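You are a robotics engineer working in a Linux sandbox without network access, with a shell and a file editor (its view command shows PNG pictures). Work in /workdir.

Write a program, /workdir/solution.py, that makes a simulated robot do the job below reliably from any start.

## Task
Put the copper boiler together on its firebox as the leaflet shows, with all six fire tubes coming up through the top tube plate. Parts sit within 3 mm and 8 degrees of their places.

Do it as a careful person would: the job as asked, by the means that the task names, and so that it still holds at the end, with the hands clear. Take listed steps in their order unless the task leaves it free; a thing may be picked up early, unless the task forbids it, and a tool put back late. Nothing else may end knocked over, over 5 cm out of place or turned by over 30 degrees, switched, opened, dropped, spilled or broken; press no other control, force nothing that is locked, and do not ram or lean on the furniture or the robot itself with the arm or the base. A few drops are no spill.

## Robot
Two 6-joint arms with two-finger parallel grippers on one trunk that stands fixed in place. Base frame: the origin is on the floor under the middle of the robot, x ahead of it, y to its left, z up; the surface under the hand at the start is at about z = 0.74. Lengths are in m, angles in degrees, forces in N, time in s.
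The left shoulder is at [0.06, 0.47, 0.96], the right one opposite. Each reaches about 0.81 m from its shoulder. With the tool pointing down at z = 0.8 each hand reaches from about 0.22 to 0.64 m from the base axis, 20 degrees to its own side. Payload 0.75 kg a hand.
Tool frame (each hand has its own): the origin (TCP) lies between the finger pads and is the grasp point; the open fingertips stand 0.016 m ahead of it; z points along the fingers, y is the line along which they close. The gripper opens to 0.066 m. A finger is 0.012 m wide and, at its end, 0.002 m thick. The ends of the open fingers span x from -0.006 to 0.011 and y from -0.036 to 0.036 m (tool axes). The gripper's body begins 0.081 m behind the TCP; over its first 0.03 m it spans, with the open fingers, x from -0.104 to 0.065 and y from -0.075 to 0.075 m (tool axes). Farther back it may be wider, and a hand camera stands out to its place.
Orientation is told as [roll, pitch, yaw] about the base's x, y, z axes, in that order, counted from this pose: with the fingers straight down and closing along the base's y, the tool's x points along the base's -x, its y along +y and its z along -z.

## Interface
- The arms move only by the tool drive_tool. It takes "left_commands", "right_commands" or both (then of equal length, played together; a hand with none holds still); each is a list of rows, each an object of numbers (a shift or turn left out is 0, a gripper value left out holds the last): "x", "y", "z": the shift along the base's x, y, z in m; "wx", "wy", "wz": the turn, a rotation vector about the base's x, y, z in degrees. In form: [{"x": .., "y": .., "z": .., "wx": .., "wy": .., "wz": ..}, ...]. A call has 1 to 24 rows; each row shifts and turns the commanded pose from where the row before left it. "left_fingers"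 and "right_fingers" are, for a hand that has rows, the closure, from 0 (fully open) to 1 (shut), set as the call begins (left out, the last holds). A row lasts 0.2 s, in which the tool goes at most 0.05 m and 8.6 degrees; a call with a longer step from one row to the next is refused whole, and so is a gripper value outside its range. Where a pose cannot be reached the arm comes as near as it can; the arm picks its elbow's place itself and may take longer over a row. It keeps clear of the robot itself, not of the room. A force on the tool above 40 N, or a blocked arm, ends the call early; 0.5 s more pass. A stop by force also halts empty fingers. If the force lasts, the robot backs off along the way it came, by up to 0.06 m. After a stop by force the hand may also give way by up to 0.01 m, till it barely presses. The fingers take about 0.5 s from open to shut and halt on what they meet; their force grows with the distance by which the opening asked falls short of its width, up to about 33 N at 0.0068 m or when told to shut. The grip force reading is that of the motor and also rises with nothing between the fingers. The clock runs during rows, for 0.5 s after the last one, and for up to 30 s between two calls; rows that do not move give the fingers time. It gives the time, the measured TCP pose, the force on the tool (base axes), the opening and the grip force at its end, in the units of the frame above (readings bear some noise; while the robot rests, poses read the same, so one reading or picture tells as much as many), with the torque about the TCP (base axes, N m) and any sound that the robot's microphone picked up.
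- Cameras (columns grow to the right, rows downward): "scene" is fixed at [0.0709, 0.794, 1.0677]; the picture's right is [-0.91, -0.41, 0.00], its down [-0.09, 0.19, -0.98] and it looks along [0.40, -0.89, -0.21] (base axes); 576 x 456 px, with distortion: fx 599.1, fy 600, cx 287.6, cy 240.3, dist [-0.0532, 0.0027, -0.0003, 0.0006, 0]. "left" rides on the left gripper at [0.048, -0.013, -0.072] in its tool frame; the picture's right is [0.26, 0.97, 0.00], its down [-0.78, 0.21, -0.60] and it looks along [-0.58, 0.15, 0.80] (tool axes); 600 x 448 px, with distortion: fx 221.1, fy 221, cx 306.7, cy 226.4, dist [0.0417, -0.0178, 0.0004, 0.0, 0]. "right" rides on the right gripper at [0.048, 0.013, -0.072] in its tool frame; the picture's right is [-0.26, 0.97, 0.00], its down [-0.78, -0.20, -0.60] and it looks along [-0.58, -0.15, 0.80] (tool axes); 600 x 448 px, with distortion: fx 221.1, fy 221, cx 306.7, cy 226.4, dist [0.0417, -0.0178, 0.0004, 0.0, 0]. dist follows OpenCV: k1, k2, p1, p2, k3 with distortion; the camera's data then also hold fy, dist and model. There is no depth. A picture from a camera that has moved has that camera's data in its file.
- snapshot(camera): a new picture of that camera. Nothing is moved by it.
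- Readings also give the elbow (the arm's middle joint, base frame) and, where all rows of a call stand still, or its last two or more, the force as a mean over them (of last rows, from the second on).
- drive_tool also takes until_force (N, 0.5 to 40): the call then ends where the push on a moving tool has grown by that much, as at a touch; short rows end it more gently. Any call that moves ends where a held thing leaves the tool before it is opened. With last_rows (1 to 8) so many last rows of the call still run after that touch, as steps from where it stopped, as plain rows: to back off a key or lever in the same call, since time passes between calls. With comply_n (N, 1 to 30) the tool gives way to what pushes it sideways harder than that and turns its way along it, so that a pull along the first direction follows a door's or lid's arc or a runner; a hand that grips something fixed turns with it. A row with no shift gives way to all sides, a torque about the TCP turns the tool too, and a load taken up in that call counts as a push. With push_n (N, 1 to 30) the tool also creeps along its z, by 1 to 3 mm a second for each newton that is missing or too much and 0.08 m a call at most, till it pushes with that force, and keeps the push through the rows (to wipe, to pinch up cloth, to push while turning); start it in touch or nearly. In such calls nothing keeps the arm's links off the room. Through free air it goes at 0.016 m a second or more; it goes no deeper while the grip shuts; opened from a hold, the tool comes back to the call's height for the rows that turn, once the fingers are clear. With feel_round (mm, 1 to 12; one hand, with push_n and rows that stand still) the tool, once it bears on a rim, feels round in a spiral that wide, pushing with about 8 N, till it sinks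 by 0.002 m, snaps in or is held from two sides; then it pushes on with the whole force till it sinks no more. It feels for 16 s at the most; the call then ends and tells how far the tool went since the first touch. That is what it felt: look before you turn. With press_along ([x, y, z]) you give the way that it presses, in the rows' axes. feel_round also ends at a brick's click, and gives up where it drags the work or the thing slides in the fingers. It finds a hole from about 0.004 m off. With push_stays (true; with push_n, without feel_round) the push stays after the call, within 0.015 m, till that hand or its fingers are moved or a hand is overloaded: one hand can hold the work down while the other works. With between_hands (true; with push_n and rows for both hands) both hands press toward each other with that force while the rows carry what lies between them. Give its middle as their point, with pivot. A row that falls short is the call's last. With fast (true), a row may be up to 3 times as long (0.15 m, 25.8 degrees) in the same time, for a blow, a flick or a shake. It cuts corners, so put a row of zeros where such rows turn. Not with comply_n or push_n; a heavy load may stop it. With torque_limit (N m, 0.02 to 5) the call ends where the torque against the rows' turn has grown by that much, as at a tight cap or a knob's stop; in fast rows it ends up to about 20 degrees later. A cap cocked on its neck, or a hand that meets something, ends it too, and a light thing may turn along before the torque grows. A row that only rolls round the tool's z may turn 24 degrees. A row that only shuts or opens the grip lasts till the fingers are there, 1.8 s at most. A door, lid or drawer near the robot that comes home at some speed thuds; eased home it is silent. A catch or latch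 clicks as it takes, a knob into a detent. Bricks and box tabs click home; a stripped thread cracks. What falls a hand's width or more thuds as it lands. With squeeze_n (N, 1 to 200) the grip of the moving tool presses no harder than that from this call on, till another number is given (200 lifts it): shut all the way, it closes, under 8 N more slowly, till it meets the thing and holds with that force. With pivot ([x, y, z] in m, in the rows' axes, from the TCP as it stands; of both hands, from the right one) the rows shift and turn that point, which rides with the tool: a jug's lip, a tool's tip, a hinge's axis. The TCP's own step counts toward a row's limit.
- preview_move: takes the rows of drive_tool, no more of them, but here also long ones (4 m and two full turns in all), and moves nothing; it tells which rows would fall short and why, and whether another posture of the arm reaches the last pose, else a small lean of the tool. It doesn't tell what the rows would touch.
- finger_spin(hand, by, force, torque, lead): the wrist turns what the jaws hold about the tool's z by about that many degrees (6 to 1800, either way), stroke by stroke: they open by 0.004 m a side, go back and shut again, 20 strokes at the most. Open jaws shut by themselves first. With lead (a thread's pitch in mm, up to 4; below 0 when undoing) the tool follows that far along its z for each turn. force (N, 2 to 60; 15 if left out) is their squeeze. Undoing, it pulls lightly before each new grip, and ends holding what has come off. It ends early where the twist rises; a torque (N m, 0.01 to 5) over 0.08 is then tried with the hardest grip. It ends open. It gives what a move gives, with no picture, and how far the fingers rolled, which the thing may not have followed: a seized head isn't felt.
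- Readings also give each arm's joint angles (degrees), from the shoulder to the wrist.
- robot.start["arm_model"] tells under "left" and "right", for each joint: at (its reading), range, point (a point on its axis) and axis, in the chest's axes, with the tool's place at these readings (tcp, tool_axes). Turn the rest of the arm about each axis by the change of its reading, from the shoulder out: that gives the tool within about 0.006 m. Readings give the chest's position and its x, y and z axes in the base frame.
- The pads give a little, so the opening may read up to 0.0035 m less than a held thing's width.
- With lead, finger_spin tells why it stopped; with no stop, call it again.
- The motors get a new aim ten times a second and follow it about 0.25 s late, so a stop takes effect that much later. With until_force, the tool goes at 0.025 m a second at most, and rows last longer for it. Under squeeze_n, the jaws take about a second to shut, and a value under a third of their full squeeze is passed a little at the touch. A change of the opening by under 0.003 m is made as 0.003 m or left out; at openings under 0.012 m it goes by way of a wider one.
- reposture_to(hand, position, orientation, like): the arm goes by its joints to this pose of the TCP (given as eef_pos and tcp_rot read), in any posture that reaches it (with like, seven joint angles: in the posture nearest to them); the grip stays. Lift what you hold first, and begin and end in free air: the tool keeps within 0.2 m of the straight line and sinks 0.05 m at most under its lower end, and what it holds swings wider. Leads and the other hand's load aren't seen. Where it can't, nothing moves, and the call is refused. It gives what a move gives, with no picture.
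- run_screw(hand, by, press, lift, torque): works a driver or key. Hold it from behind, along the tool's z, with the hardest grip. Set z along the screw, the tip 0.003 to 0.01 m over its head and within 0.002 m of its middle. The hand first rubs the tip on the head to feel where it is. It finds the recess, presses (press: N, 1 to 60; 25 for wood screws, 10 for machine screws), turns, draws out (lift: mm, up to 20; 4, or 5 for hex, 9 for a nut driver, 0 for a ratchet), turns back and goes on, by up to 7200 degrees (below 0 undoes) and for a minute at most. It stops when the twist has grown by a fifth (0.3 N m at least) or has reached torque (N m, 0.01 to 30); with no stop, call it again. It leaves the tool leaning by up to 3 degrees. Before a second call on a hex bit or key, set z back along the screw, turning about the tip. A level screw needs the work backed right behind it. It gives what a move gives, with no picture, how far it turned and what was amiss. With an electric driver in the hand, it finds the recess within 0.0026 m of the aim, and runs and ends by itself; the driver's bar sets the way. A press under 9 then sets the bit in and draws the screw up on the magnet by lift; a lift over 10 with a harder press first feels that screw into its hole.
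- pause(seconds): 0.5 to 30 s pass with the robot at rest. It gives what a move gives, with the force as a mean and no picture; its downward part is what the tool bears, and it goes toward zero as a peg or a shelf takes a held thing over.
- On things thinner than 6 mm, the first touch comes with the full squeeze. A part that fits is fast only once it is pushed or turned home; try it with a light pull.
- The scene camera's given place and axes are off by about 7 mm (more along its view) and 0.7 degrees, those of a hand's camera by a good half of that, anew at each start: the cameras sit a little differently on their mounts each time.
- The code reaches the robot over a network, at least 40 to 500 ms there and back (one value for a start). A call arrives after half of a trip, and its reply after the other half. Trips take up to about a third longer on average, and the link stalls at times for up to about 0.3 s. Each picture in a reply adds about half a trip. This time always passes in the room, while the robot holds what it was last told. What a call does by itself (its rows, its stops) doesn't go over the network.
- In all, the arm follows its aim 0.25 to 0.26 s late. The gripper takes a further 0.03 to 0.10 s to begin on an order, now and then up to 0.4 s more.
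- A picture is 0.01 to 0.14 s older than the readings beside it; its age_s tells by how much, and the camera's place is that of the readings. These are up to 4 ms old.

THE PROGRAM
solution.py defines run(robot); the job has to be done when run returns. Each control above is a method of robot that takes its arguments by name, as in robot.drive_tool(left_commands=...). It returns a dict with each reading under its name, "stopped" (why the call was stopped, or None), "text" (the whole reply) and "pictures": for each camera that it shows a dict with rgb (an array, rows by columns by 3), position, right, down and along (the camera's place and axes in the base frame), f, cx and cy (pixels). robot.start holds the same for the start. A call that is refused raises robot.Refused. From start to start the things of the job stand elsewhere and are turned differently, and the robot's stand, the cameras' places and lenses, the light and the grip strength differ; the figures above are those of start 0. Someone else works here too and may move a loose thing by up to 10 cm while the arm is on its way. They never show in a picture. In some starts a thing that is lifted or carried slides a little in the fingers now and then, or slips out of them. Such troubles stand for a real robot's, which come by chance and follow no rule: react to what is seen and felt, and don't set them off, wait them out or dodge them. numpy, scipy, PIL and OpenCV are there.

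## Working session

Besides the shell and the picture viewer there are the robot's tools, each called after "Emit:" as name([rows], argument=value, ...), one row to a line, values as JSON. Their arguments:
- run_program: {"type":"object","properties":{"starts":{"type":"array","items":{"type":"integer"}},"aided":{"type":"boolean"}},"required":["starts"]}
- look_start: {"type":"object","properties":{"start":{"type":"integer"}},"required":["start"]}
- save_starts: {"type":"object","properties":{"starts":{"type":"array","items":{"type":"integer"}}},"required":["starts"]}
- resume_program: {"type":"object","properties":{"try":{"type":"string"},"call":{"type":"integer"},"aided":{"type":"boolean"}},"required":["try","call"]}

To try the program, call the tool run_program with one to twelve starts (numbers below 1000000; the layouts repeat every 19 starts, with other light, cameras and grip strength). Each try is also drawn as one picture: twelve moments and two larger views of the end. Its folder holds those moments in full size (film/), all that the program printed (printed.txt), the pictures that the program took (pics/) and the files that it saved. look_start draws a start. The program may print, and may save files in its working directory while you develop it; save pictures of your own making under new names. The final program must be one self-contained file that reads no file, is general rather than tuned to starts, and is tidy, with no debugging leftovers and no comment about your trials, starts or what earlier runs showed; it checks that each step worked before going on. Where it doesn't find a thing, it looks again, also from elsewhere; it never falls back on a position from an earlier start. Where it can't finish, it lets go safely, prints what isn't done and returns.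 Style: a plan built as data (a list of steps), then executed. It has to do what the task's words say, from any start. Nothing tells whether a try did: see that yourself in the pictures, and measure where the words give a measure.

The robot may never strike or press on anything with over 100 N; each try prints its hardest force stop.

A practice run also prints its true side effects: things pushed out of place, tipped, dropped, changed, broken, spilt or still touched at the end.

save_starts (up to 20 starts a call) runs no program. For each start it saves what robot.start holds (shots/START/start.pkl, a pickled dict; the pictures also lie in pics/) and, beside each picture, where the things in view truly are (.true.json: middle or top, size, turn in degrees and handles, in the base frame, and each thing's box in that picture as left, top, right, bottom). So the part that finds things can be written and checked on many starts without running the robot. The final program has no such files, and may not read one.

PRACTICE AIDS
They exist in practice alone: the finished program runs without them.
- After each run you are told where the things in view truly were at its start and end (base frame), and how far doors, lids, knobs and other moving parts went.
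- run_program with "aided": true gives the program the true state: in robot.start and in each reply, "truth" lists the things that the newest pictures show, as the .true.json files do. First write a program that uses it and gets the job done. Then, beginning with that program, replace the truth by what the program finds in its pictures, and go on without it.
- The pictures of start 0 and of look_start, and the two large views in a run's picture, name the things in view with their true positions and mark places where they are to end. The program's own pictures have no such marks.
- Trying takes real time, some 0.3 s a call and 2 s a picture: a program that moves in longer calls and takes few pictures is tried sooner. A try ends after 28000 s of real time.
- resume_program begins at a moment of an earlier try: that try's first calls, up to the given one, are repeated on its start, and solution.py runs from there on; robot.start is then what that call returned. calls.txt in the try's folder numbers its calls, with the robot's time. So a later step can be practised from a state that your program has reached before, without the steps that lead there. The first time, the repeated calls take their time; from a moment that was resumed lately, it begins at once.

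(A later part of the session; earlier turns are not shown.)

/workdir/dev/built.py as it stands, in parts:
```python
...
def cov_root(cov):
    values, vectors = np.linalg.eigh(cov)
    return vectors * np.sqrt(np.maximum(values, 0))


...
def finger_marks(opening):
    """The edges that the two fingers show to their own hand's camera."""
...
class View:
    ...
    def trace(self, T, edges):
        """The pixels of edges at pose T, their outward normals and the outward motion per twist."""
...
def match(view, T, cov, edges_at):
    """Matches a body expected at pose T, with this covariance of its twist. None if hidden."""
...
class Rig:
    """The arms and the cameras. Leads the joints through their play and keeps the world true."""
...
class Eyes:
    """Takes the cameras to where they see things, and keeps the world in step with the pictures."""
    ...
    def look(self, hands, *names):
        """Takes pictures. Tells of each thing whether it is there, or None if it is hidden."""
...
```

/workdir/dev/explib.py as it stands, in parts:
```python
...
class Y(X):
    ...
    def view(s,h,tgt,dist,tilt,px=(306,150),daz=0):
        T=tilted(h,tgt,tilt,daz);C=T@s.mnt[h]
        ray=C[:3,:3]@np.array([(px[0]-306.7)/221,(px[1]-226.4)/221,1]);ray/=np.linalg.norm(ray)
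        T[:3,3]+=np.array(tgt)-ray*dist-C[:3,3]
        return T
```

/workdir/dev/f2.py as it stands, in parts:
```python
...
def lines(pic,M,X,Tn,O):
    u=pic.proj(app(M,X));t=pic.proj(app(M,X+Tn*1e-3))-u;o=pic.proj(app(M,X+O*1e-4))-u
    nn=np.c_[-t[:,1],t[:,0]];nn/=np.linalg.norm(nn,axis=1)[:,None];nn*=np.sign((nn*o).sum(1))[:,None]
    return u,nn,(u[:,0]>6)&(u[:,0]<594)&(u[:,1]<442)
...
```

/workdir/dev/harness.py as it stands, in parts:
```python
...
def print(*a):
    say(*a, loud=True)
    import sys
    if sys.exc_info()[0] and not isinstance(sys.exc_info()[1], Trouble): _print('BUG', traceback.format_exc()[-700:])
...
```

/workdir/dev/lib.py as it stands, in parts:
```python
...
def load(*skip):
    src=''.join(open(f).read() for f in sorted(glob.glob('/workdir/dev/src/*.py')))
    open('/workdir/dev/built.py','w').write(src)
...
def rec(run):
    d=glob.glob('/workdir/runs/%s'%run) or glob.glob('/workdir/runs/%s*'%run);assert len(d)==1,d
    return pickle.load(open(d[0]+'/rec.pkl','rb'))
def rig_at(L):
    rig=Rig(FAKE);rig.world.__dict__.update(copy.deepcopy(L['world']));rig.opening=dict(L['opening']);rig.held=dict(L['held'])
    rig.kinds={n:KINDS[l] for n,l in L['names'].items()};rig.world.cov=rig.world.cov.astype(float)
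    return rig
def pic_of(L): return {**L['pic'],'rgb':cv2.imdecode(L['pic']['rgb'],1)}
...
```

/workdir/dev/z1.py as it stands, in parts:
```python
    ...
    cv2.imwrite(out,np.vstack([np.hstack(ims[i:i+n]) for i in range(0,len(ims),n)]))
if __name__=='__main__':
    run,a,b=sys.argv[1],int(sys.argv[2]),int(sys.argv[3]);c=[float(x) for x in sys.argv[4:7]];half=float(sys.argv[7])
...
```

View /workdir/v/a.png

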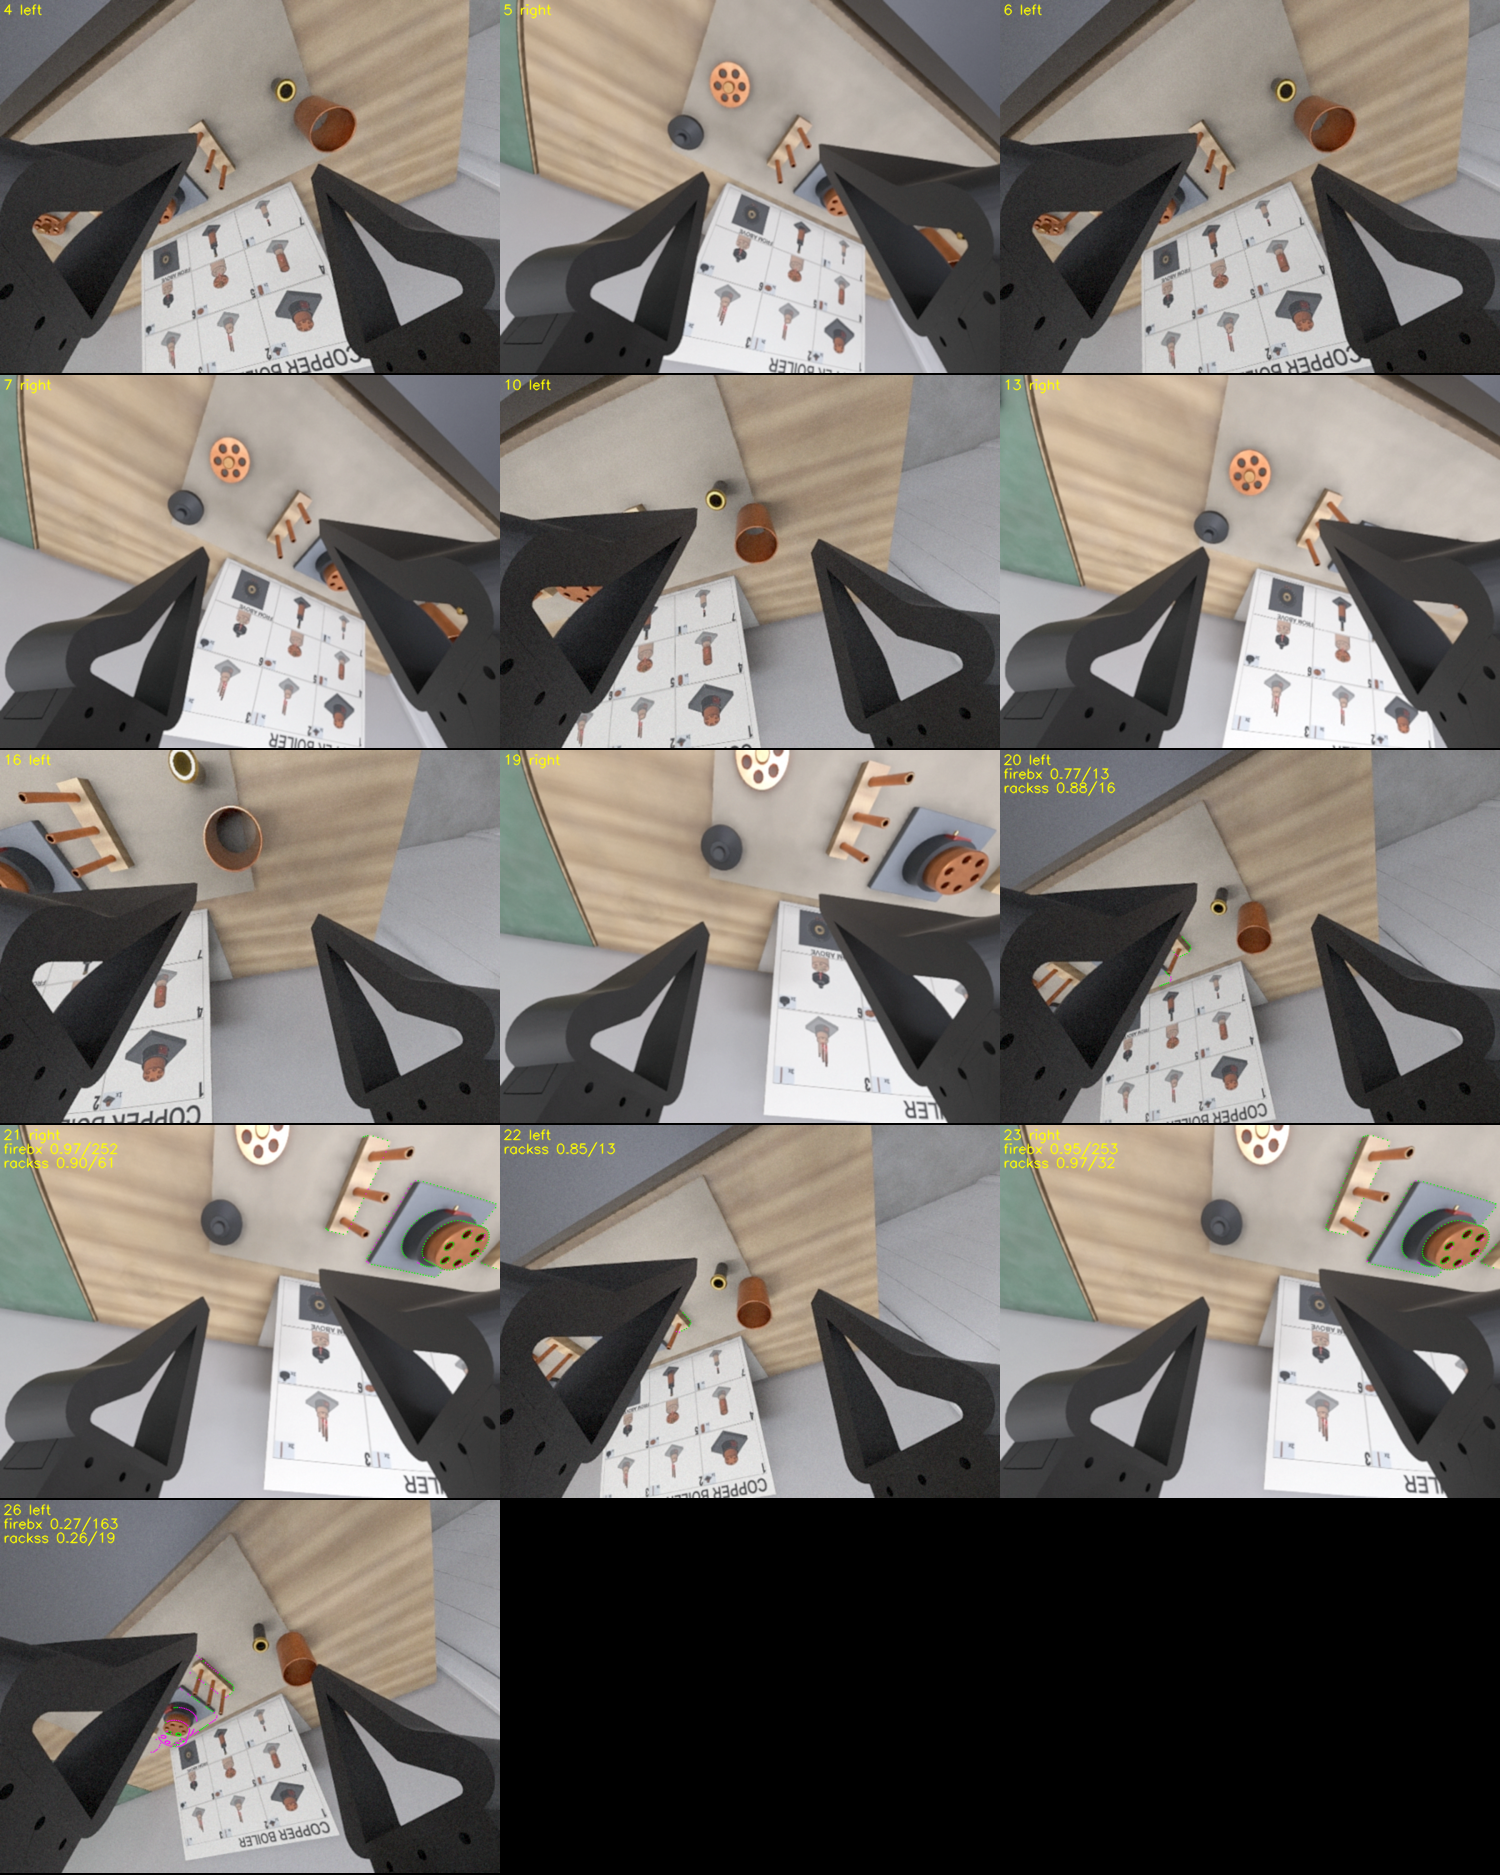

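```bash
cd /workdir/runs; for d in 019* 020* 021* 022* 023*; do [ -f $d/lines.txt ] && echo "$d $(grep -m1 -A1 'find firebox.* T' $d/lines.txt | sed 's/\[ *[0-9.]* .*tilt 0//' | tr '\n' ' ' | cut -c1-150)"; done; cd ../dev; sed -n 1,300p src/6_moves.py
```

```text
019_start11 [8] find firebox left T  [10]   look l firebx:0.99/135 rackss:0.85/52 | r firebx:0.98/223 rackss:0.70/37 
019_start2 [8] find firebox left T  [10]   look l firebx:0.94/176 rackss:0.82/49 | r firebx:0.97/214 rackss:0.84/57 
019_start20 [8] find firebox left T  [10]   look l firebx:0.95/242 rackss:0.77/86 | r firebx:0.98/202 rackss:0.74/76 
019_start24 [8] find firebox left T  [10]   look l firebx:0.95/182 rackss:0.78/49 | r firebx:0.97/177 rackss:0.86/49 
019_start27 [9] find firebox right T  [11]   look l firebx:0.97/187 rackss:0.81/52 | r firebx:0.99/233 rackss:0.90/67 
019_start29 [18] find firebox left T  [20]   look l firebx:0.98/187 rackss:0.86/36 | r firebx:- rackss:- 
019_start32 [8] find firebox left T  [10]   look l firebx:0.95/212 rackss:0.75/52 | r firebx:0.97/195 rackss:0.75/52 
019_start33 [9] find firebox right T  [11]   look l firebx:0.97/69 rackss:0.88/40 | r firebx:0.98/184 rackss:0.66/29 
019_start34 [8] find firebox left T  [10]   look l firebx:0.96/146 rackss:0.82/50 | r firebx:1.00/216 rackss:0.82/39 
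019_start35 [8] find firebox left T  [10]   look l firebx:0.97/158 rackss:0.76/29 | r firebx:0.95/125 rackss:0.81/27 
019_start4 [8] find firebox left T  [10]   look l firebx:0.98/189 rackss:0.83/52 | r firebx:0.99/229 rackss:0.80/45 
019_start7 [9] find firebox right T  [11]   look l firebx:0.97/206 rackss:0.73/52 | r firebx:0.98/235 rackss:0.73/56 
020_start38 [6] find firebox left T  [8]   look l firebx:0.98/242 rackss:0.79/71 | r firebx:0.98/235 rackss:0.76/63 
020_start40 [6] find firebox left T  [8]   look l firebx:0.97/180 rackss:0.82/49 | r firebx:0.96/181 rackss:0.84/49 
020_start42 [6] find firebox left T  [8]   look l firebx:0.96/147 rackss:0.83/48 | r firebx:0.96/218 rackss:0.72/40 
020_start44 [6] find firebox left T  [8]   look l firebx:0.99/226 rackss:0.57/37 | r firebx:0.98/128 rackss:0.83/46 
020_start45 [7] find firebox right T  [9]   look l firebx:0.98/227 rackss:0.83/66 | r firebx:0.98/236 rackss:0.72/54 
020_start47 [19] find firebox right T  [21]   look l firebx:- rackss:0.82/17 | r firebx:0.98/204 rackss:0.81/36 
020_start48 [16] find firebox left T  [18]   look l firebx:0.94/190 rackss:0.84/32 | r firebx:- rackss:- 
020_start51 [6] find firebox left T  [8]   look l firebx:0.98/221 rackss:0.80/56 | r firebx:0.99/183 rackss:0.81/52 
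021_start39 [6] find firebox left T  [8]   look l firebx:0.98/239 rackss:0.79/76 | r firebx:0.98/216 rackss:0.81/84 
021_start41 [6] find firebox left T  [8]   look l firebx:0.97/207 rackss:0.83/52 | r firebx:0.99/221 rackss:0.66/38 
021_start43 [6] find firebox left T  [8]   look l firebx:0.98/169 rackss:0.84/49 | r firebx:0.98/127 rackss:0.83/48 
021_start46 [7] find firebox right T  [9]   look l firebx:0.94/184 rackss:0.83/60 | r firebx:0.99/235 rackss:0.89/70 
021_start48 [16] find firebox left T  [18]   look l firebx:0.95/187 rackss:0.84/32 | r firebx:- rackss:- 
021_start55 [6] find firebox left T  [8]   look l firebx:0.97/240 rackss:0.80/80 | r firebx:0.97/190 rackss:0.65/43 
022_start41 [6] find firebox left T  [8]   look l firebx:0.98/208 rackss:0.81/52 | r firebx:1.00/222 rackss:0.68/38 
022_start43 [6] find firebox left T  [8]   look l firebx:0.98/169 rackss:0.80/49 | r firebx:0.98/128 rackss:0.81/48 
022_start46 [7] find firebox right T  [9]   look l firebx:0.93/187 rackss:0.82/60 | r firebx:0.98/235 rackss:0.89/70 
022_start48 [16] find firebox left T  [18]   look l firebx:0.94/187 rackss:0.88/32 | r firebx:- rackss:- 
022_start50 [7] find firebox right T  [9]   look l firebx:0.93/137 rackss:0.85/48 | r firebx:0.98/232 rackss:0.92/72 
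022_start54 [6] find firebox left T  [8]   look l firebx:0.99/191 rackss:0.62/29 | r firebx:0.85/87 rackss:0.85/33 
023_start57 [6] find firebox left T  [8]   look l firebx:0.97/240 rackss:0.80/84 | r firebx:0.98/239 rackss:0.71/66 
023_start58 [6] find firebox left T  [8]   look l firebx:0.97/239 rackss:0.79/82 | r firebx:0.98/196 rackss:0.74/70 
023_start60 [6] find firebox left T  [8]   look l firebx:0.97/182 rackss:0.83/52 | r firebx:0.98/225 rackss:0.75/44 
023_start62 [6] find firebox left T  [8]   look l firebx:0.97/174 rackss:0.80/49 | r firebx:0.98/132 rackss:0.84/49 
023_start64 [6] find firebox left T  [8]   look l firebx:0.99/218 rackss:0.82/65 | r firebx:0.95/237 rackss:0.82/80 
023_start65 [7] find firebox right T  [9]   look l firebx:0.96/191 rackss:0.90/63 | r firebx:0.97/235 rackss:0.86/66 
023_start68 [6] find firebox left T  [8]   look l firebx:0.97/158 rackss:0.88/52 | r firebx:0.98/225 rackss:0.72/39 
023_start69 [7] find firebox right T  [9]   look l firebx:0.94/165 rackss:0.88/52 | r firebx:0.97/230 rackss:0.94/66 
023_start71 [7] find firebox right T  [9]   look l firebx:1.00/33 rackss:0.89/37 | r firebx:0.98/183 rackss:0.59/29 
023_start72 [6] find firebox left T  [8]   look l firebx:0.98/183 rackss:0.83/52 | r firebx:0.98/224 rackss:0.69/39 
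023_start73 [6] find firebox left T  [8]   look l firebx:0.97/203 rackss:0.69/29 | r firebx:0.96/45 rackss:0.82/28 
023_start74 [6] find firebox left T  [8]   look l firebx:0.98/236 rackss:0.78/65 | r firebx:0.97/199 rackss:0.75/68 


# ---------------------------------------------------------------- choosing poses and ways

Grasp = namedtuple("Grasp", "hand name tool")   # the tool's pose is given in the part's frame
TRAVEL_GAP = 14
BACK_OFF = 32       # from how far the hand comes in along its fingers
RETREAT = 40        # by how much it rises from a freed part
HEADROOM = 115      # the height over the board that clears every loose thing
CEILING = 1130
LIFT_STEP = 12
BOARD_SPOTS = [np.array([x, y]) for x in range(-150, 51, 25) for y in range(-270, 271, 30)]


def facing(azimuth, tilt):
    """The tool's turn with the fingers tilted from straight down toward this azimuth."""
    return turned(Z, azimuth) @ turned(Y, -tilt) @ DOWN


def heading(hand, point):
    x, y, _ = point - SHOULDER[hand]
    return np.arctan2(y, x)


def aside(hand, T):
    """By how much the hand's back, seen from above, points past the arm's own heading."""
    return angle_between((T[:3, 2] - T[:3, 0]) * (1, 1, 0), radial(heading(hand, T[:3, 3])))


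def raised(T, height):
    return pose(height * Z) @ T


def backed(T, distance):
    return T @ pose(-distance * Z)


def effort(hand, *poses):
    """The greatest strain that an arm has at these tool poses."""
    return max(strain(backward(hand, T)) for T in poses)


OVERVIEW = {hand: pose((310, 220 * SIDE[hand] - 30, 1010)) @ facing(-SIDE[hand] * 45 * DEG, 0)
            for hand in HANDS}
PARKED = {hand: pose((260, 320 * SIDE[hand], 1010)) @ facing(-SIDE[hand] * 40 * DEG, 0)
          for hand in HANDS}


class Planner:
    """Picks grasps, viewpoints and ways that the arms reach and that keep clear of things."""

    def __init__(self, rig):
        self.rig, self.world = rig, rig.world

    def is_allowed(self, hand, q, opening):
        """Whether the hand stays off the robot's platform by the robot's own reckoning."""
        return (q is not None
                and gap(arm_at(hand, forward(hand, q)[0], opening), [(PLATFORM, pose())]) > 2)

    def lift(self, hand, T):
        """Joint poses one over the other above a tool pose, as far as the arm reaches."""
        higher = (self.world.joints_for(hand, raised(T, rise))
                  for rise in np.arange(LIFT_STEP, CEILING - T[2, 3], LIFT_STEP))
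        return itertools.takewhile(lambda q: strain(q) < np.inf, higher)

    def way(self, hand, start, goal):
        """Joint paths up, over and down between two tool poses, as low as they may be, or None."""
        rig = self.rig
        bodies = rig.bodies(without=[hand, rig.held[hand]])
        ends = [(T[:3, 3], gap(rig.laden_arm(hand, T), bodies) - 1.5) for T in (start, goal)]

        def free(q):
            T = self.world.tool_at(hand, q)
            near_ends = (room + .3 * norm((T[:3, 3] - end)[:2]) for end, room in ends)
            return (gap(rig.laden_arm(hand, T), bodies) > min(TRAVEL_GAP, *near_ends)
                    and self.is_allowed(hand, q, rig.opening[hand]))

        def columns(up, down):
            """Lengthens the lower of the two upright legs, or the one that still can be."""
            yield up, down
            rungs = heapq.merge(*(zip(itertools.count(T[2, 3], LIFT_STEP), itertools.repeat(column),
                                      itertools.takewhile(free, self.lift(hand, T)))
                                  for T, column in ((start, up), (goal, down))), key=by_cost)
            for _, column, q in rungs:
                column.append(q)
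                yield up, down

        first, last = (self.world.joints_for(hand, T) for T in (start, goal))
        if first is None or last is None or ends[1][1] < -6:
            return None
        for up, down in columns([first], [last]):
            a, b = up[-1], down[-1]
            count = 2 + int(norm((b - a) * (500, 500, 400, 150, 200, 100)) / 22)
            shares = .5 - .5 * np.cos(np.linspace(0, np.pi, count + 1)[1:])
            over = [a + share * (b - a) for share in shares]
            if all(map(free, over[2::4] + over)):
                return [path for path in (up[1:], over, down[-2::-1]) if path]
        return None

    def detours(self, hand, start, goal):
        """Lists of stops to try on a way: none, one near either end, the parking place too."""
        yield []
        for parking in ([], [PARKED[hand]]):
            for distance, turn in itertools.product((70, 140), (180, 125, -125, 70, -70)):
                first, last = (
                    pose(15 * Z + distance * radial(heading(hand, T[:3, 3]) + turn * DEG)) @ T
                    for T in (start, goal))
                yield from ([first, *parking], [*parking, last])

    def route(self, hand, goal):
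        """Joint paths from here to a pose, or None."""
        rig = self.rig
        start, bodies = rig.tool(hand), rig.bodies(without=[hand, rig.held[hand]])
        for stops in self.detours(hand, start, goal):
            if all(effort(hand, T) < np.inf and gap(rig.laden_arm(hand, T), bodies) > TRAVEL_GAP
                   for T in stops):
                ends = [start, *stops, goal]
                ways = (self.way(hand, *leg) for leg in zip(ends, ends[1:]))
                legs = list(itertools.takewhile(bool, ways))
                if len(legs) > len(stops):
                    return list(itertools.chain(*legs))
        return None

    def travel(self, hand, goal, direct=False):
        """Goes to a pose if there is a way, and tells whether there is."""
        paths = self.way(hand, self.rig.tool(hand), goal) if direct else self.route(hand, goal)
        for path in paths or ():
            self.rig.drive(hand, path)
        return bool(paths)

    def go(self, hand, goal, *later):
        """Goes to a pose. The other hand makes room if it is in the way, now or at later poses."""
        rig, other = self.rig, OTHER[hand]
        room = min(gap(rig.laden_arm(hand, T), rig.arm(other)) for T in (goal, *later))
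        if room < 20 or not self.travel(hand, goal, direct=True):
            if not rig.held[other] and not self.is_parked(other):
                self.travel(other, PARKED[other])
            if not self.travel(hand, goal):
                raise Trouble(f"the {hand} hand has no free way")

    def rise(self, hand):
        """Takes the hand, and what it holds, straight up out of whatever it is among."""
        rig = self.rig
        things, other = rig.bodies(without=[*HANDS, rig.held[hand]]), rig.arm(OTHER[hand])
        room = min(TRAVEL_GAP, gap(rig.arm(hand), other) - 2)

        def must_go_on(q):
            bodies = rig.laden_arm(hand, self.world.tool_at(hand, q))
            lowest = min(carry(T, shape.cloud)[:, 2].min() for shape, T in bodies)
            among = lowest < WORKPLACE[2] + HEADROOM or gap(bodies, things) < 35
            return among and gap(bodies, other) > room

        path = list(itertools.takewhile(must_go_on, self.lift(hand, rig.tool(hand))))
        if path:
            rig.drive(hand, path, free=False)

    def is_parked(self, hand):
        shift, turn = between(self.rig.tool(hand), PARKED[hand])
        return norm(shift) < 40 and norm(turn) < 15 * DEG

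    def park(self, hand):
        if not self.is_parked(hand):
            self.go(hand, PARKED[hand])
        if self.rig.adrift[hand]:
            self.rig.jump(hand, PARKED[hand])

    def viewpoints(self, hand, target, distance, tilt, azimuth, avoid=()):
        """Free (cost, tool pose)s whose camera looks at the target, nearest to the wish first."""
        mount, options = self.world.local[hand + " camera"], []
        ray = mount[:3, :3] @ unit(np.array([0, -.39, 1]))
        for far, lean, turn in itertools.product(distance + np.arange(0, 121, 30),
                                                 np.arange(0, 61, 10) * DEG,
                                                 np.arange(-60, 61, 15) * DEG):
            T = facing(heading(hand, target) + turn, lean)
            T[:3, 3] = target - carry(T, mount[:3, 3] + far * ray)
            off = angle_between(radial(heading(hand, target) + turn), radial(azimuth))
            misfit = ((lean - tilt) / (15 * DEG)) ** 2 + (off / (20 * DEG)) ** 2
            options.append(((far - distance) / 40 + misfit + effort(hand, T, raised(T, 20)), T))
        bodies = self.rig.bodies(without=[hand]) + list(avoid)
        for cost, T in sorted(options, key=by_cost):
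            if cost < np.inf and gap(arm_at(hand, T), bodies) > 30:
                yield cost, T

    def doubt(self, hand, T, wanted, others):
        """How unsure (mm) a picture with the tool at T would leave the wanted bodies' feet."""
        view, total = self.rig.views[hand], 0
        to_camera = inv(T @ self.world.local[hand + " camera"])
        bodies = [(shape, to_camera @ at) for shape, at in [*wanted, *others, *arm_at(hand, T)]]
        for i, (shape, at) in enumerate(bodies[:len(wanted)]):
            edges = outline(view, shape, at, bodies[:i] + bodies[i + 1:])
            rows = np.c_[view.trace(at, edges)[2], np.full(len(edges.points), EDGE_SWELL)]
            cov = inv(rows.T @ rows / EDGE_NOISE ** 2 + np.diag(np.r_[spread(1, 2), 1] ** -2.))
            total += np.sqrt(np.trace(cov[:3, :3]) / 3)
        return total

    def sharpest(self, hand, viewpoints, wanted, others):
        """The first viewpoints, sorted anew by how well they show the wanted bodies."""
        return sorted(((cost + 12 * self.doubt(hand, T, wanted, others), T)
                       for cost, T in itertools.islice(viewpoints, 30)), key=by_cost)

    def placings(self, hand, step, in_hand, margin):
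        """(cost, the part's pose when let go) for the turns about its axis that the arm reaches."""
        firebox, options = self.world.pose("firebox"), []
        for turn in np.arange(0, 2 * np.pi - 1e-6, step.kind.period or 15 * DEG):
            part = firebox @ pose((*step.seat[:2], step.let_go), turn * Z)
            T = part @ inv(in_hand)
            cost = effort(hand, T, raised(T, step.rims[0] + 20 - step.let_go))
            if cost + effort(hand, raised(T, step.over + 20 * margin - step.let_go)) < np.inf:
                options.append((cost + (aside(hand, T) / (35 * DEG)) ** 2, part))
        return sorted(options, key=by_cost)

    def best_placing(self, hand, name, step, in_hand, margin):
        """The cheapest placing where the opened fingers keep clear, as (cost, the part's pose).

        With a margin of 1 it stays possible if the part lies a little differently in the hand.
        """
        best, bodies = (np.inf, None), self.rig.bodies(without=[*HANDS, name])
        for cost, part in self.placings(hand, step, in_hand, margin):
            if cost < best[0]:
                room = gap(arm_at(hand, part @ inv(in_hand), free_opening(step.kind)), bodies)
                if room > 2 * margin - 1.5:
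                    best = min(best, (cost + max(0, 4 - room) / 2, part), key=by_cost)
        return best

    def grips(self, name, kind):
        """(cost, the part's pose, the tool's pose in the part) for the ways to grip a part."""
        part = self.world.pose(name)
        ends = [part, part @ upended(kind)] if kind.reversible else [part]
        shallows = (0,) if abs(part[2, 2]) > .5 else (0, 3, 6)
        leans, turns = np.arange(20, 91, 10) * DEG, np.arange(0, 360, 15) * DEG
        for end, lean, flip, turn, shallow in itertools.product(
                ends, leans, (0, np.pi), turns, shallows):
            T = facing(turn, lean) @ turned(Z, flip)
            T[:3, 3] = kind.grip * Z - carry(T, PAD + shallow * Z)
            if end[2, 2] > -.5 and (end @ T)[2, 2] < -.15:
                yield ((lean - 30 * DEG) / (25 * DEG)) ** 2 + flip + (shallow / 4) ** 2, end, T

    def crowding(self, hand, name, kind, tool):
        """What it costs that the fingers come near other things on their way to a part."""
        opening, bodies = wide_opening(kind), self.rig.bodies(without=[*HANDS, name])
        approach = [backed(tool, back) for back in (0, BACK_OFF / 2, BACK_OFF)]
        room = min(gap(arm_at(hand, T, opening), bodies) for T in approach)
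        allowed = (self.is_allowed(hand, self.world.joints_for(hand, T), opening) for T in approach)
        around = gap(arm_at(hand, tool, opening), [self.rig.body(name)])
        if room < -4 or around < 0 or not all(allowed):
            return np.inf
        return max(0, 8 - room) / 2 + 4 * max(0, 1 - room)

    def resting_places(self, hand):
        """Tool poses that rest the held part on a free spot of the board, the way it was found.

        Those with much room around come first, and among them those near where it was taken.
        """
        rig, name = self.rig, self.rig.held[hand]
        kind, old = rig.kinds[name], rig.taken_at[hand]
        level = unit(old[:3, 2] * ((0, 0, 1) if old[2, 2] > .5 else (1, 1, 0)))
        rest = pose(turn=np.cross(old[:3, 2], level)) @ pose(-carry(old, kind.shape.middle)) @ old
        height = -carry(rest, kind.shape.cloud)[:, 2].min()
        bodies = rig.bodies(without=[*HANDS, name, "board"])
        spots = sorted(BOARD_SPOTS, key=lambda spot: norm(spot - old[:2, 3]))
        for room, turn, spot in itertools.product((30, 10), (0, 40, -40, 80, -80), spots):
            part = self.world.pose("racks") @ pose((*spot, height), turn * DEG * Z) @ rest
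            T = part @ inv(self.world.local[name])
            if (effort(hand, T, raised(T, RETREAT)) < 6 and can_lift(hand, T, kind.weight)
                    and gap(rig.laden_arm(hand, T), bodies) > room
                    and gap(rig.arm(hand, T), [(SURROUNDINGS, self.world.pose("racks"))]) > -2):
                yield T

    def best_grasp(self, names, step, failed):
        """The best way to take one of these parts such that the same hold can put it in place.

        Grasps like the (hand, tool pose)s that failed cost more.
        """
        kind, middle = step.kind, self.world.pose("firebox")[1, 3]
        options = [(cost + effort(hand, end @ T) + (aside(hand, end @ T) / (70 * DEG)) ** 2
                    + 2 * (SIDE[hand] * (end[1, 3] - middle) < 0), hand, name, end, T)
                   for name in names for cost, end, T in self.grips(name, kind) for hand in HANDS]
        best, placings = (np.inf, None), {}
        for cost, hand, name, end, T in sorted(options, key=by_cost):
            if cost >= best[0]:
                break
            tool, key = end @ T, (hand, *(T[:3, :3].ravel() if kind.period else T[2]).round(3))
            if key not in placings:
                placings[key] = self.best_placing(hand, name, step, inv(T), 1)[0]
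            cost += placings[key]
            cost += max(0, effort(hand, backed(tool, BACK_OFF), raised(tool, 60)) - 3)
            cost += sum(1 + 2 * np.exp(-(norm(between(old, tool)[1]) / (30 * DEG)) ** 2)
                        for other, old in failed if other == hand)
            if cost < best[0] and can_lift(hand, tool, kind.weight):
                cost += self.crowding(hand, name, kind, tool)
                grasp = Grasp(hand, name, inv(self.world.pose(name)) @ tool)
                best = min(best, (cost, grasp), key=by_cost)
        if best[1] is None:
            raise Trouble(f"no hand can take the {kind.label}")
        return best[1]
```

```bash
cd /workdir/dev; nproc; cat > z3.py <<'EOF'
from lib import *
import re,multiprocessing as mp
def one(run):
    R=rec(run);out=[]
    byn={L['n']:L for L in R['looks']}
    M=built.match
    for i,line in enumerate(R['lines']):
        m=re.match(r'\[(\d+)\]   look (.*)',line)
        if not m or m[2].count('|')>1: continue
        n=int(m[1]);k=m[2].count('|')+1
        Ls=[byn.get(x) for x in range(n-k+1,n+1)]
        if None in Ls: continue
        rig=rig_at(Ls[-1]);eyes=Eyes(rig,None)
        if 'racks' not in rig.kinds: continue
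        pics={L['hand']:pic_of(L) for L in Ls};rig.picture=lambda h:pics[h]
        names=[x for x in dict.fromkeys(s[0] for L in Ls for s in L['seen']) if x in rig.kinds]
        cur={}
        def spy(view,T,cov,edges_at):
            e=edges_at(T);r=M(view,T,cov,edges_at)
            if r: cur['d']=float(np.sqrt(np.mean(((view.trace(T,e)[2]@cov_root(cov))**2).sum(1))));cur['n0']=len(e.points)
            return r
        built.match=spy
        C=Rig.compare
        def cmp(name,hand,doubt=0):
            r=C(rig,name,hand,doubt)
            if r: cur['last']=(name,hand,r.quality,r.count,cur['n0'],cur['d'])
            return r
        rig.compare=cmp
        S=Rig.see
        def see(name,hand):
            cur.pop('last',None);v=S(rig,name,hand)
            if 'last' in cur: out.append((run,n,k,v,name in rig.held.values(),any(rig.held.values()),*cur['last']))
            return v
        rig.see=see
        eyes.look([L['hand'] for L in Ls],*names)
        built.match=M
    return out
if __name__=='__main__':
    runs=[os.path.basename(d) for p in sys.argv[1:] for d in sorted(glob.glob('/workdir/runs/'+p))]
    with mp.Pool(os.cpu_count()) as P: res=sum(P.map(one,runs),[])
    pickle.dump(res,open('sees.pkl','wb'));print(len(res))
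EOF
export OMP_NUM_THREADS=1 OPENBLAS_NUM_THREADS=1; time timeout 560 python3 z3.py '023*' '025*'
```

```text
2
5961
real	4m41.369s
user	8m18.908s
sys	0m4.416s
```

```bash
cd /workdir/dev; cat > z4.py <<'EOF'
import pickle,numpy as np,collections,sys
res=pickle.load(open('sees.pkl','rb'))
good=[r for r in res if not r[0].startswith('025')]
kind=lambda r:r[6].split(' #')[0]+('*' if r[4] else '')
for K in (1,2,3):
    c=collections.Counter((kind(r),r[3]) for r in good if min(r[9],r[10])<12+K*r[11])
    print(K,dict(c))
print(collections.Counter((kind(r),r[3]) for r in good))
print('rejected at K=2 with count>=24')
for r in good:
    if r[3] and 24<=min(r[9],r[10])<12+2*r[11]: print(r[0],r[1],r[6],r[7],'%.2f %d %d d=%.1f'%r[8:])
print('bad run')
for r in res:
    if r[0].startswith('025') and r[1]<50: print(r[0],r[1],r[3],r[6],r[7],'%.2f %d %d d=%.1f'%r[8:])
print('False verdicts in two-hand looks with something held, firebox or held')
for r in good:
    if r[2]==2 and r[5] and r[3] is not True and (r[4] or r[6]=='firebox'): print(r[0],r[1],r[3],r[6],r[7],'%.2f %d %d d=%.1f'%r[8:])
EOF
python3 z4.py | cut -c1-700
```

```text
1 {('firebox', True): 18, ('racks', True): 15, ('smoke hood', True): 2, ('fire tube*', True): 14, ('top tube plate', True): 3, ('fire tube', True): 17, ('shell', True): 2, ('funnel', True): 1}
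2 {('firebox', True): 27, ('racks', True): 22, ('smoke hood', True): 2, ('fire tube*', True): 24, ('fire tube', True): 29, ('top tube plate', True): 3, ('shell', True): 3, ('funnel', True): 1, ('funnel*', True): 1}
3 {('firebox', True): 39, ('racks', True): 31, ('smoke hood', True): 2, ('fire tube', True): 40, ('fire tube*', True): 34, ('top tube plate', True): 6, ('shell', True): 3, ('funnel', True): 1, ('funnel*', True): 1}
Counter({('racks', True): 1568, ('firebox', True): 1478, ('fire tube', True): 600, ('fire tube*', True): 453, ('shell', True): 365, ('smoke hood', True): 217, ('top tube plate', True): 159, ('shell*', True): 132, ('top tube plate*', True): 85, ('funnel', True): 84, ('smoke hood*', True): 84, ('funnel*', True): 84, ('funnel', False): 6, ('shell', False): 6, ('racks', None): 2, ('firebox', False): 1, ('smoke hood', False): 1, ('top tube plate', False): 1})
rejected at K=2 with count>=24
023_start71 9 firebox left 1.00 33 24 d=20.8
023_start73 8 firebox right 0.93 44 51 d=19.1
bad run
025_start104 21 True firebox left 0.77 13 17 d=19.5
025_start104 21 True firebox right 0.97 252 250 d=3.9
025_start104 21 True racks left 0.88 16 22 d=5.3
025_start104 21 True racks right 0.90 61 44 d=4.0
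025_start104 22 True racks left 0.85 13 13 d=0.8
025_start104 23 True firebox right 0.96 253 253 d=0.3
025_start104 23 True racks right 0.97 32 58 d=0.4
025_start104 26 False firebox left 0.24 164 183 d=1.6
025_start104 26 False racks left 0.26 19 42 d=1.7
025_start104 29 True racks right 1.00 28 29 d=2.3
025_start104 32 None racks left 0.38 13 30 d=2.9
025_start104 35 True firebox right 0.94 234 233 d=1.3
025_start104 35 True racks right 0.98 47 47 d=0.4
025_start104 38 True firebox left 0.92 108 241 d=3.9
025_start104 38 False racks left 0.36 33 65 d=1.7
025_start104 41 True firebox left 0.67 18 13 d=5.8
025_start104 41 False racks left 0.33 43 48 d=2.9
025_start104 41 False shell #7 left 0.05 86 108 d=6.0
025_start104 44 True shell #7 left 0.95 85 99 d=6.1
025_start104 47 None racks left 0.46 13 25 d=2.2
025_start104 47 True funnel #8 left 0.88 64 67 d=5.2
025_start104 48 False racks left 0.52 27 28 d=2.1
025_start104 49 True racks right 0.95 20 20 d=0.9
False verdicts in two-hand looks with something held, firebox or held
```

```bash
cd /workdir/dev; cat > z5.py <<'EOF'
import pickle,glob,re,collections
res=pickle.load(open('sees.pkl','rb'))
good=[r for r in res if not r[0].startswith('025')]
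kind=lambda r:r[6].split(' #')[0]+('*' if r[4] else '')
for K in (3,4): print(K,dict(collections.Counter(kind(r) for r in good if min(r[9],r[10])<K*r[11])))
for r in good:
    if r[3] is False: print(r[0],r[1],r[2],r[6],r[7],'%.2f %d %d d=%.1f'%r[8:])
N=0
for f in sorted(glob.glob('../runs/01[5-9]*/lines.txt')+glob.glob('../runs/02[0-3]*/lines.txt')):
    ls=open(f).read().split('\n')
    for a,b in zip(ls,ls[1:]):
        if '  look' in a and ('] seen' in b):
            N+=1;bad=[]
            for part in a.split('look')[1].split('|'):
                it=re.findall(r'([a-z ]+\w)\*?:([\d.]+/\d+|-|0\.0)',part)
                for nm,v in (it[0],it[-1]):
                    if v=='0.0' or '/' in v and float(v.split('/')[0])<=.6 and int(v.split('/')[1])>18: bad.append(nm)
            if bad: print(f.split('/')[2],a[:200])
print(N)
EOF
python3 z5.py | cut -c1-240; python3 -c "
from lib import *
print(len(finger_marks(66)[0]))"
```

```text
3 {'firebox': 6, 'racks': 5, 'fire tube': 1, 'shell': 1}
4 {'firebox': 8, 'racks': 6, 'fire tube': 9, 'funnel*': 1, 'shell': 1}
023_start57 21 1 funnel #8 right 0.14 78 87 d=5.3
023_start57 23 1 funnel #8 right 0.27 56 57 d=6.2
023_start57 28 1 funnel #8 left 0.20 84 81 d=5.5
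023_start62 310 1 firebox right 0.38 26 26 d=0.9
023_start68 27 1 funnel #8 right 0.24 70 77 d=4.9
023_start68 29 1 funnel #8 right 0.30 76 64 d=6.8
023_start68 33 1 funnel #8 left 0.35 69 76 d=5.7
023_start68 362 2 smoke hood #10 right 0.50 58 56 d=0.2
023_start69 13 1 shell #7 left 0.42 111 122 d=5.0
023_start69 16 1 shell #7 left 0.29 83 85 d=7.7
023_start69 21 1 shell #7 right 0.28 119 118 d=13.3
023_start73 308 2 top tube plate #9 left 0.55 60 61 d=0.2
023_start74 15 1 shell #7 left 0.00 74 74 d=4.8
023_start74 17 1 shell #7 left 0.12 95 91 d=5.1
023_start74 22 1 shell #7 right 0.10 41 79 d=9.3
017_start1 [275]   look l firebx:0.58/69 rackss:0.98/42 top t9:0.82/118 | r firebx:0.96/26 rackss:0.90/29 top t9:0.73/84
017_start10 [155]   look l firebx:0.88/155 rackss:1.00/52 fire 6:- | r firebx:0.87/173 rackss:1.00/20 fire 6:0.60/20
017_start14 [325]   look l firebx:0.97/78 rackss:0.98/49 top t1:0.57/70 | r firebx:0.97/40 rackss:1.00/41 top t1:0.70/73
017_start8 [326]   look l firebx:0.95/38 rackss:1.00/38 top t9:0.58/84 | r firebx:0.95/37 rackss:1.00/38 top t9:0.79/77
018_start16 [324]   look l firebx:0.98/49 rackss:0.98/48 smoke0:0.69/58 | r firebx:0.98/47 rackss:1.00/45 smoke0:0.53/62
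018_start7 [285]   look l firebx:0.97/37 rackss:1.00/39 top t9:0.55/82 | r firebx:0.97/40 rackss:1.00/42 top t9:0.74/78
018_start8 [317]   look l firebx:1.00/61 rackss:1.00/59 smoke0:0.85/61 | r firebx:0.86/43 rackss:1.00/52 smoke0:0.57/61
019_start11 [370]   look l firebx:0.96/26 rackss:0.98/47 shell7:- top t9:- smoke0:- funne8:1.00/25 | r firebx:- rackss:- shell7:1.00/16 top t9:- smoke0:0.89/72 funne8:0.55/53
019_start2 [289]   look l firebx:0.92/38 rackss:1.00/39 shell7:0.92/99 top t9:0.60/92 | r firebx:0.89/28 rackss:1.00/26 shell7:0.92/36 top t9:0.83/72
019_start2 [293]   look l firebx:0.95/38 rackss:1.00/39 shell7:0.95/91 top t9:0.54/80 | r firebx:1.00/27 rackss:1.00/28 shell7:0.95/43 top t9:0.80/71
019_start29 [342]   look l firebx:0.97/29 rackss:1.00/17 shell7:0.97/72 top t9:- smoke0:0.75/73 | r firebx:1.00/41 rackss:1.00/43 shell7:1.00/24 top t9:- smoke0:0.48/61
019_start32 [278]   look l firebx:0.93/40 rackss:0.93/40 shell7:0.82/100 top t9:0.77/101 | r firebx:0.50/30 rackss:1.00/28 shell7:0.73/45 top t9:0.79/72
020_start44 [394]   look l firebx:0.98/49 rackss:1.00/49 shell7:1.00/52 top t1:- smoke2:0.88/64 | r firebx:1.00/27 rackss:1.00/48 shell7:0.90/29 top t1:- smoke2:0.58/69
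023_start60 [323]   look l firebx:1.00/60 rackss:1.00/57 shell7:1.00/59 top t9:- smoke0:0.80/59 | r firebx:0.86/42 rackss:1.00/52 shell7:0.95/22 top t9:- smoke0:0.60/63
023_start72 [383]   look l firebx:1.00/24 rackss:1.00/50 shell7:- smoke0:- top t1:- funne8:0.92/25 | r firebx:- rackss:- shell7:0.93/40 smoke0:1.00/70 top t1:- funne8:0.46/54
2142
94
```

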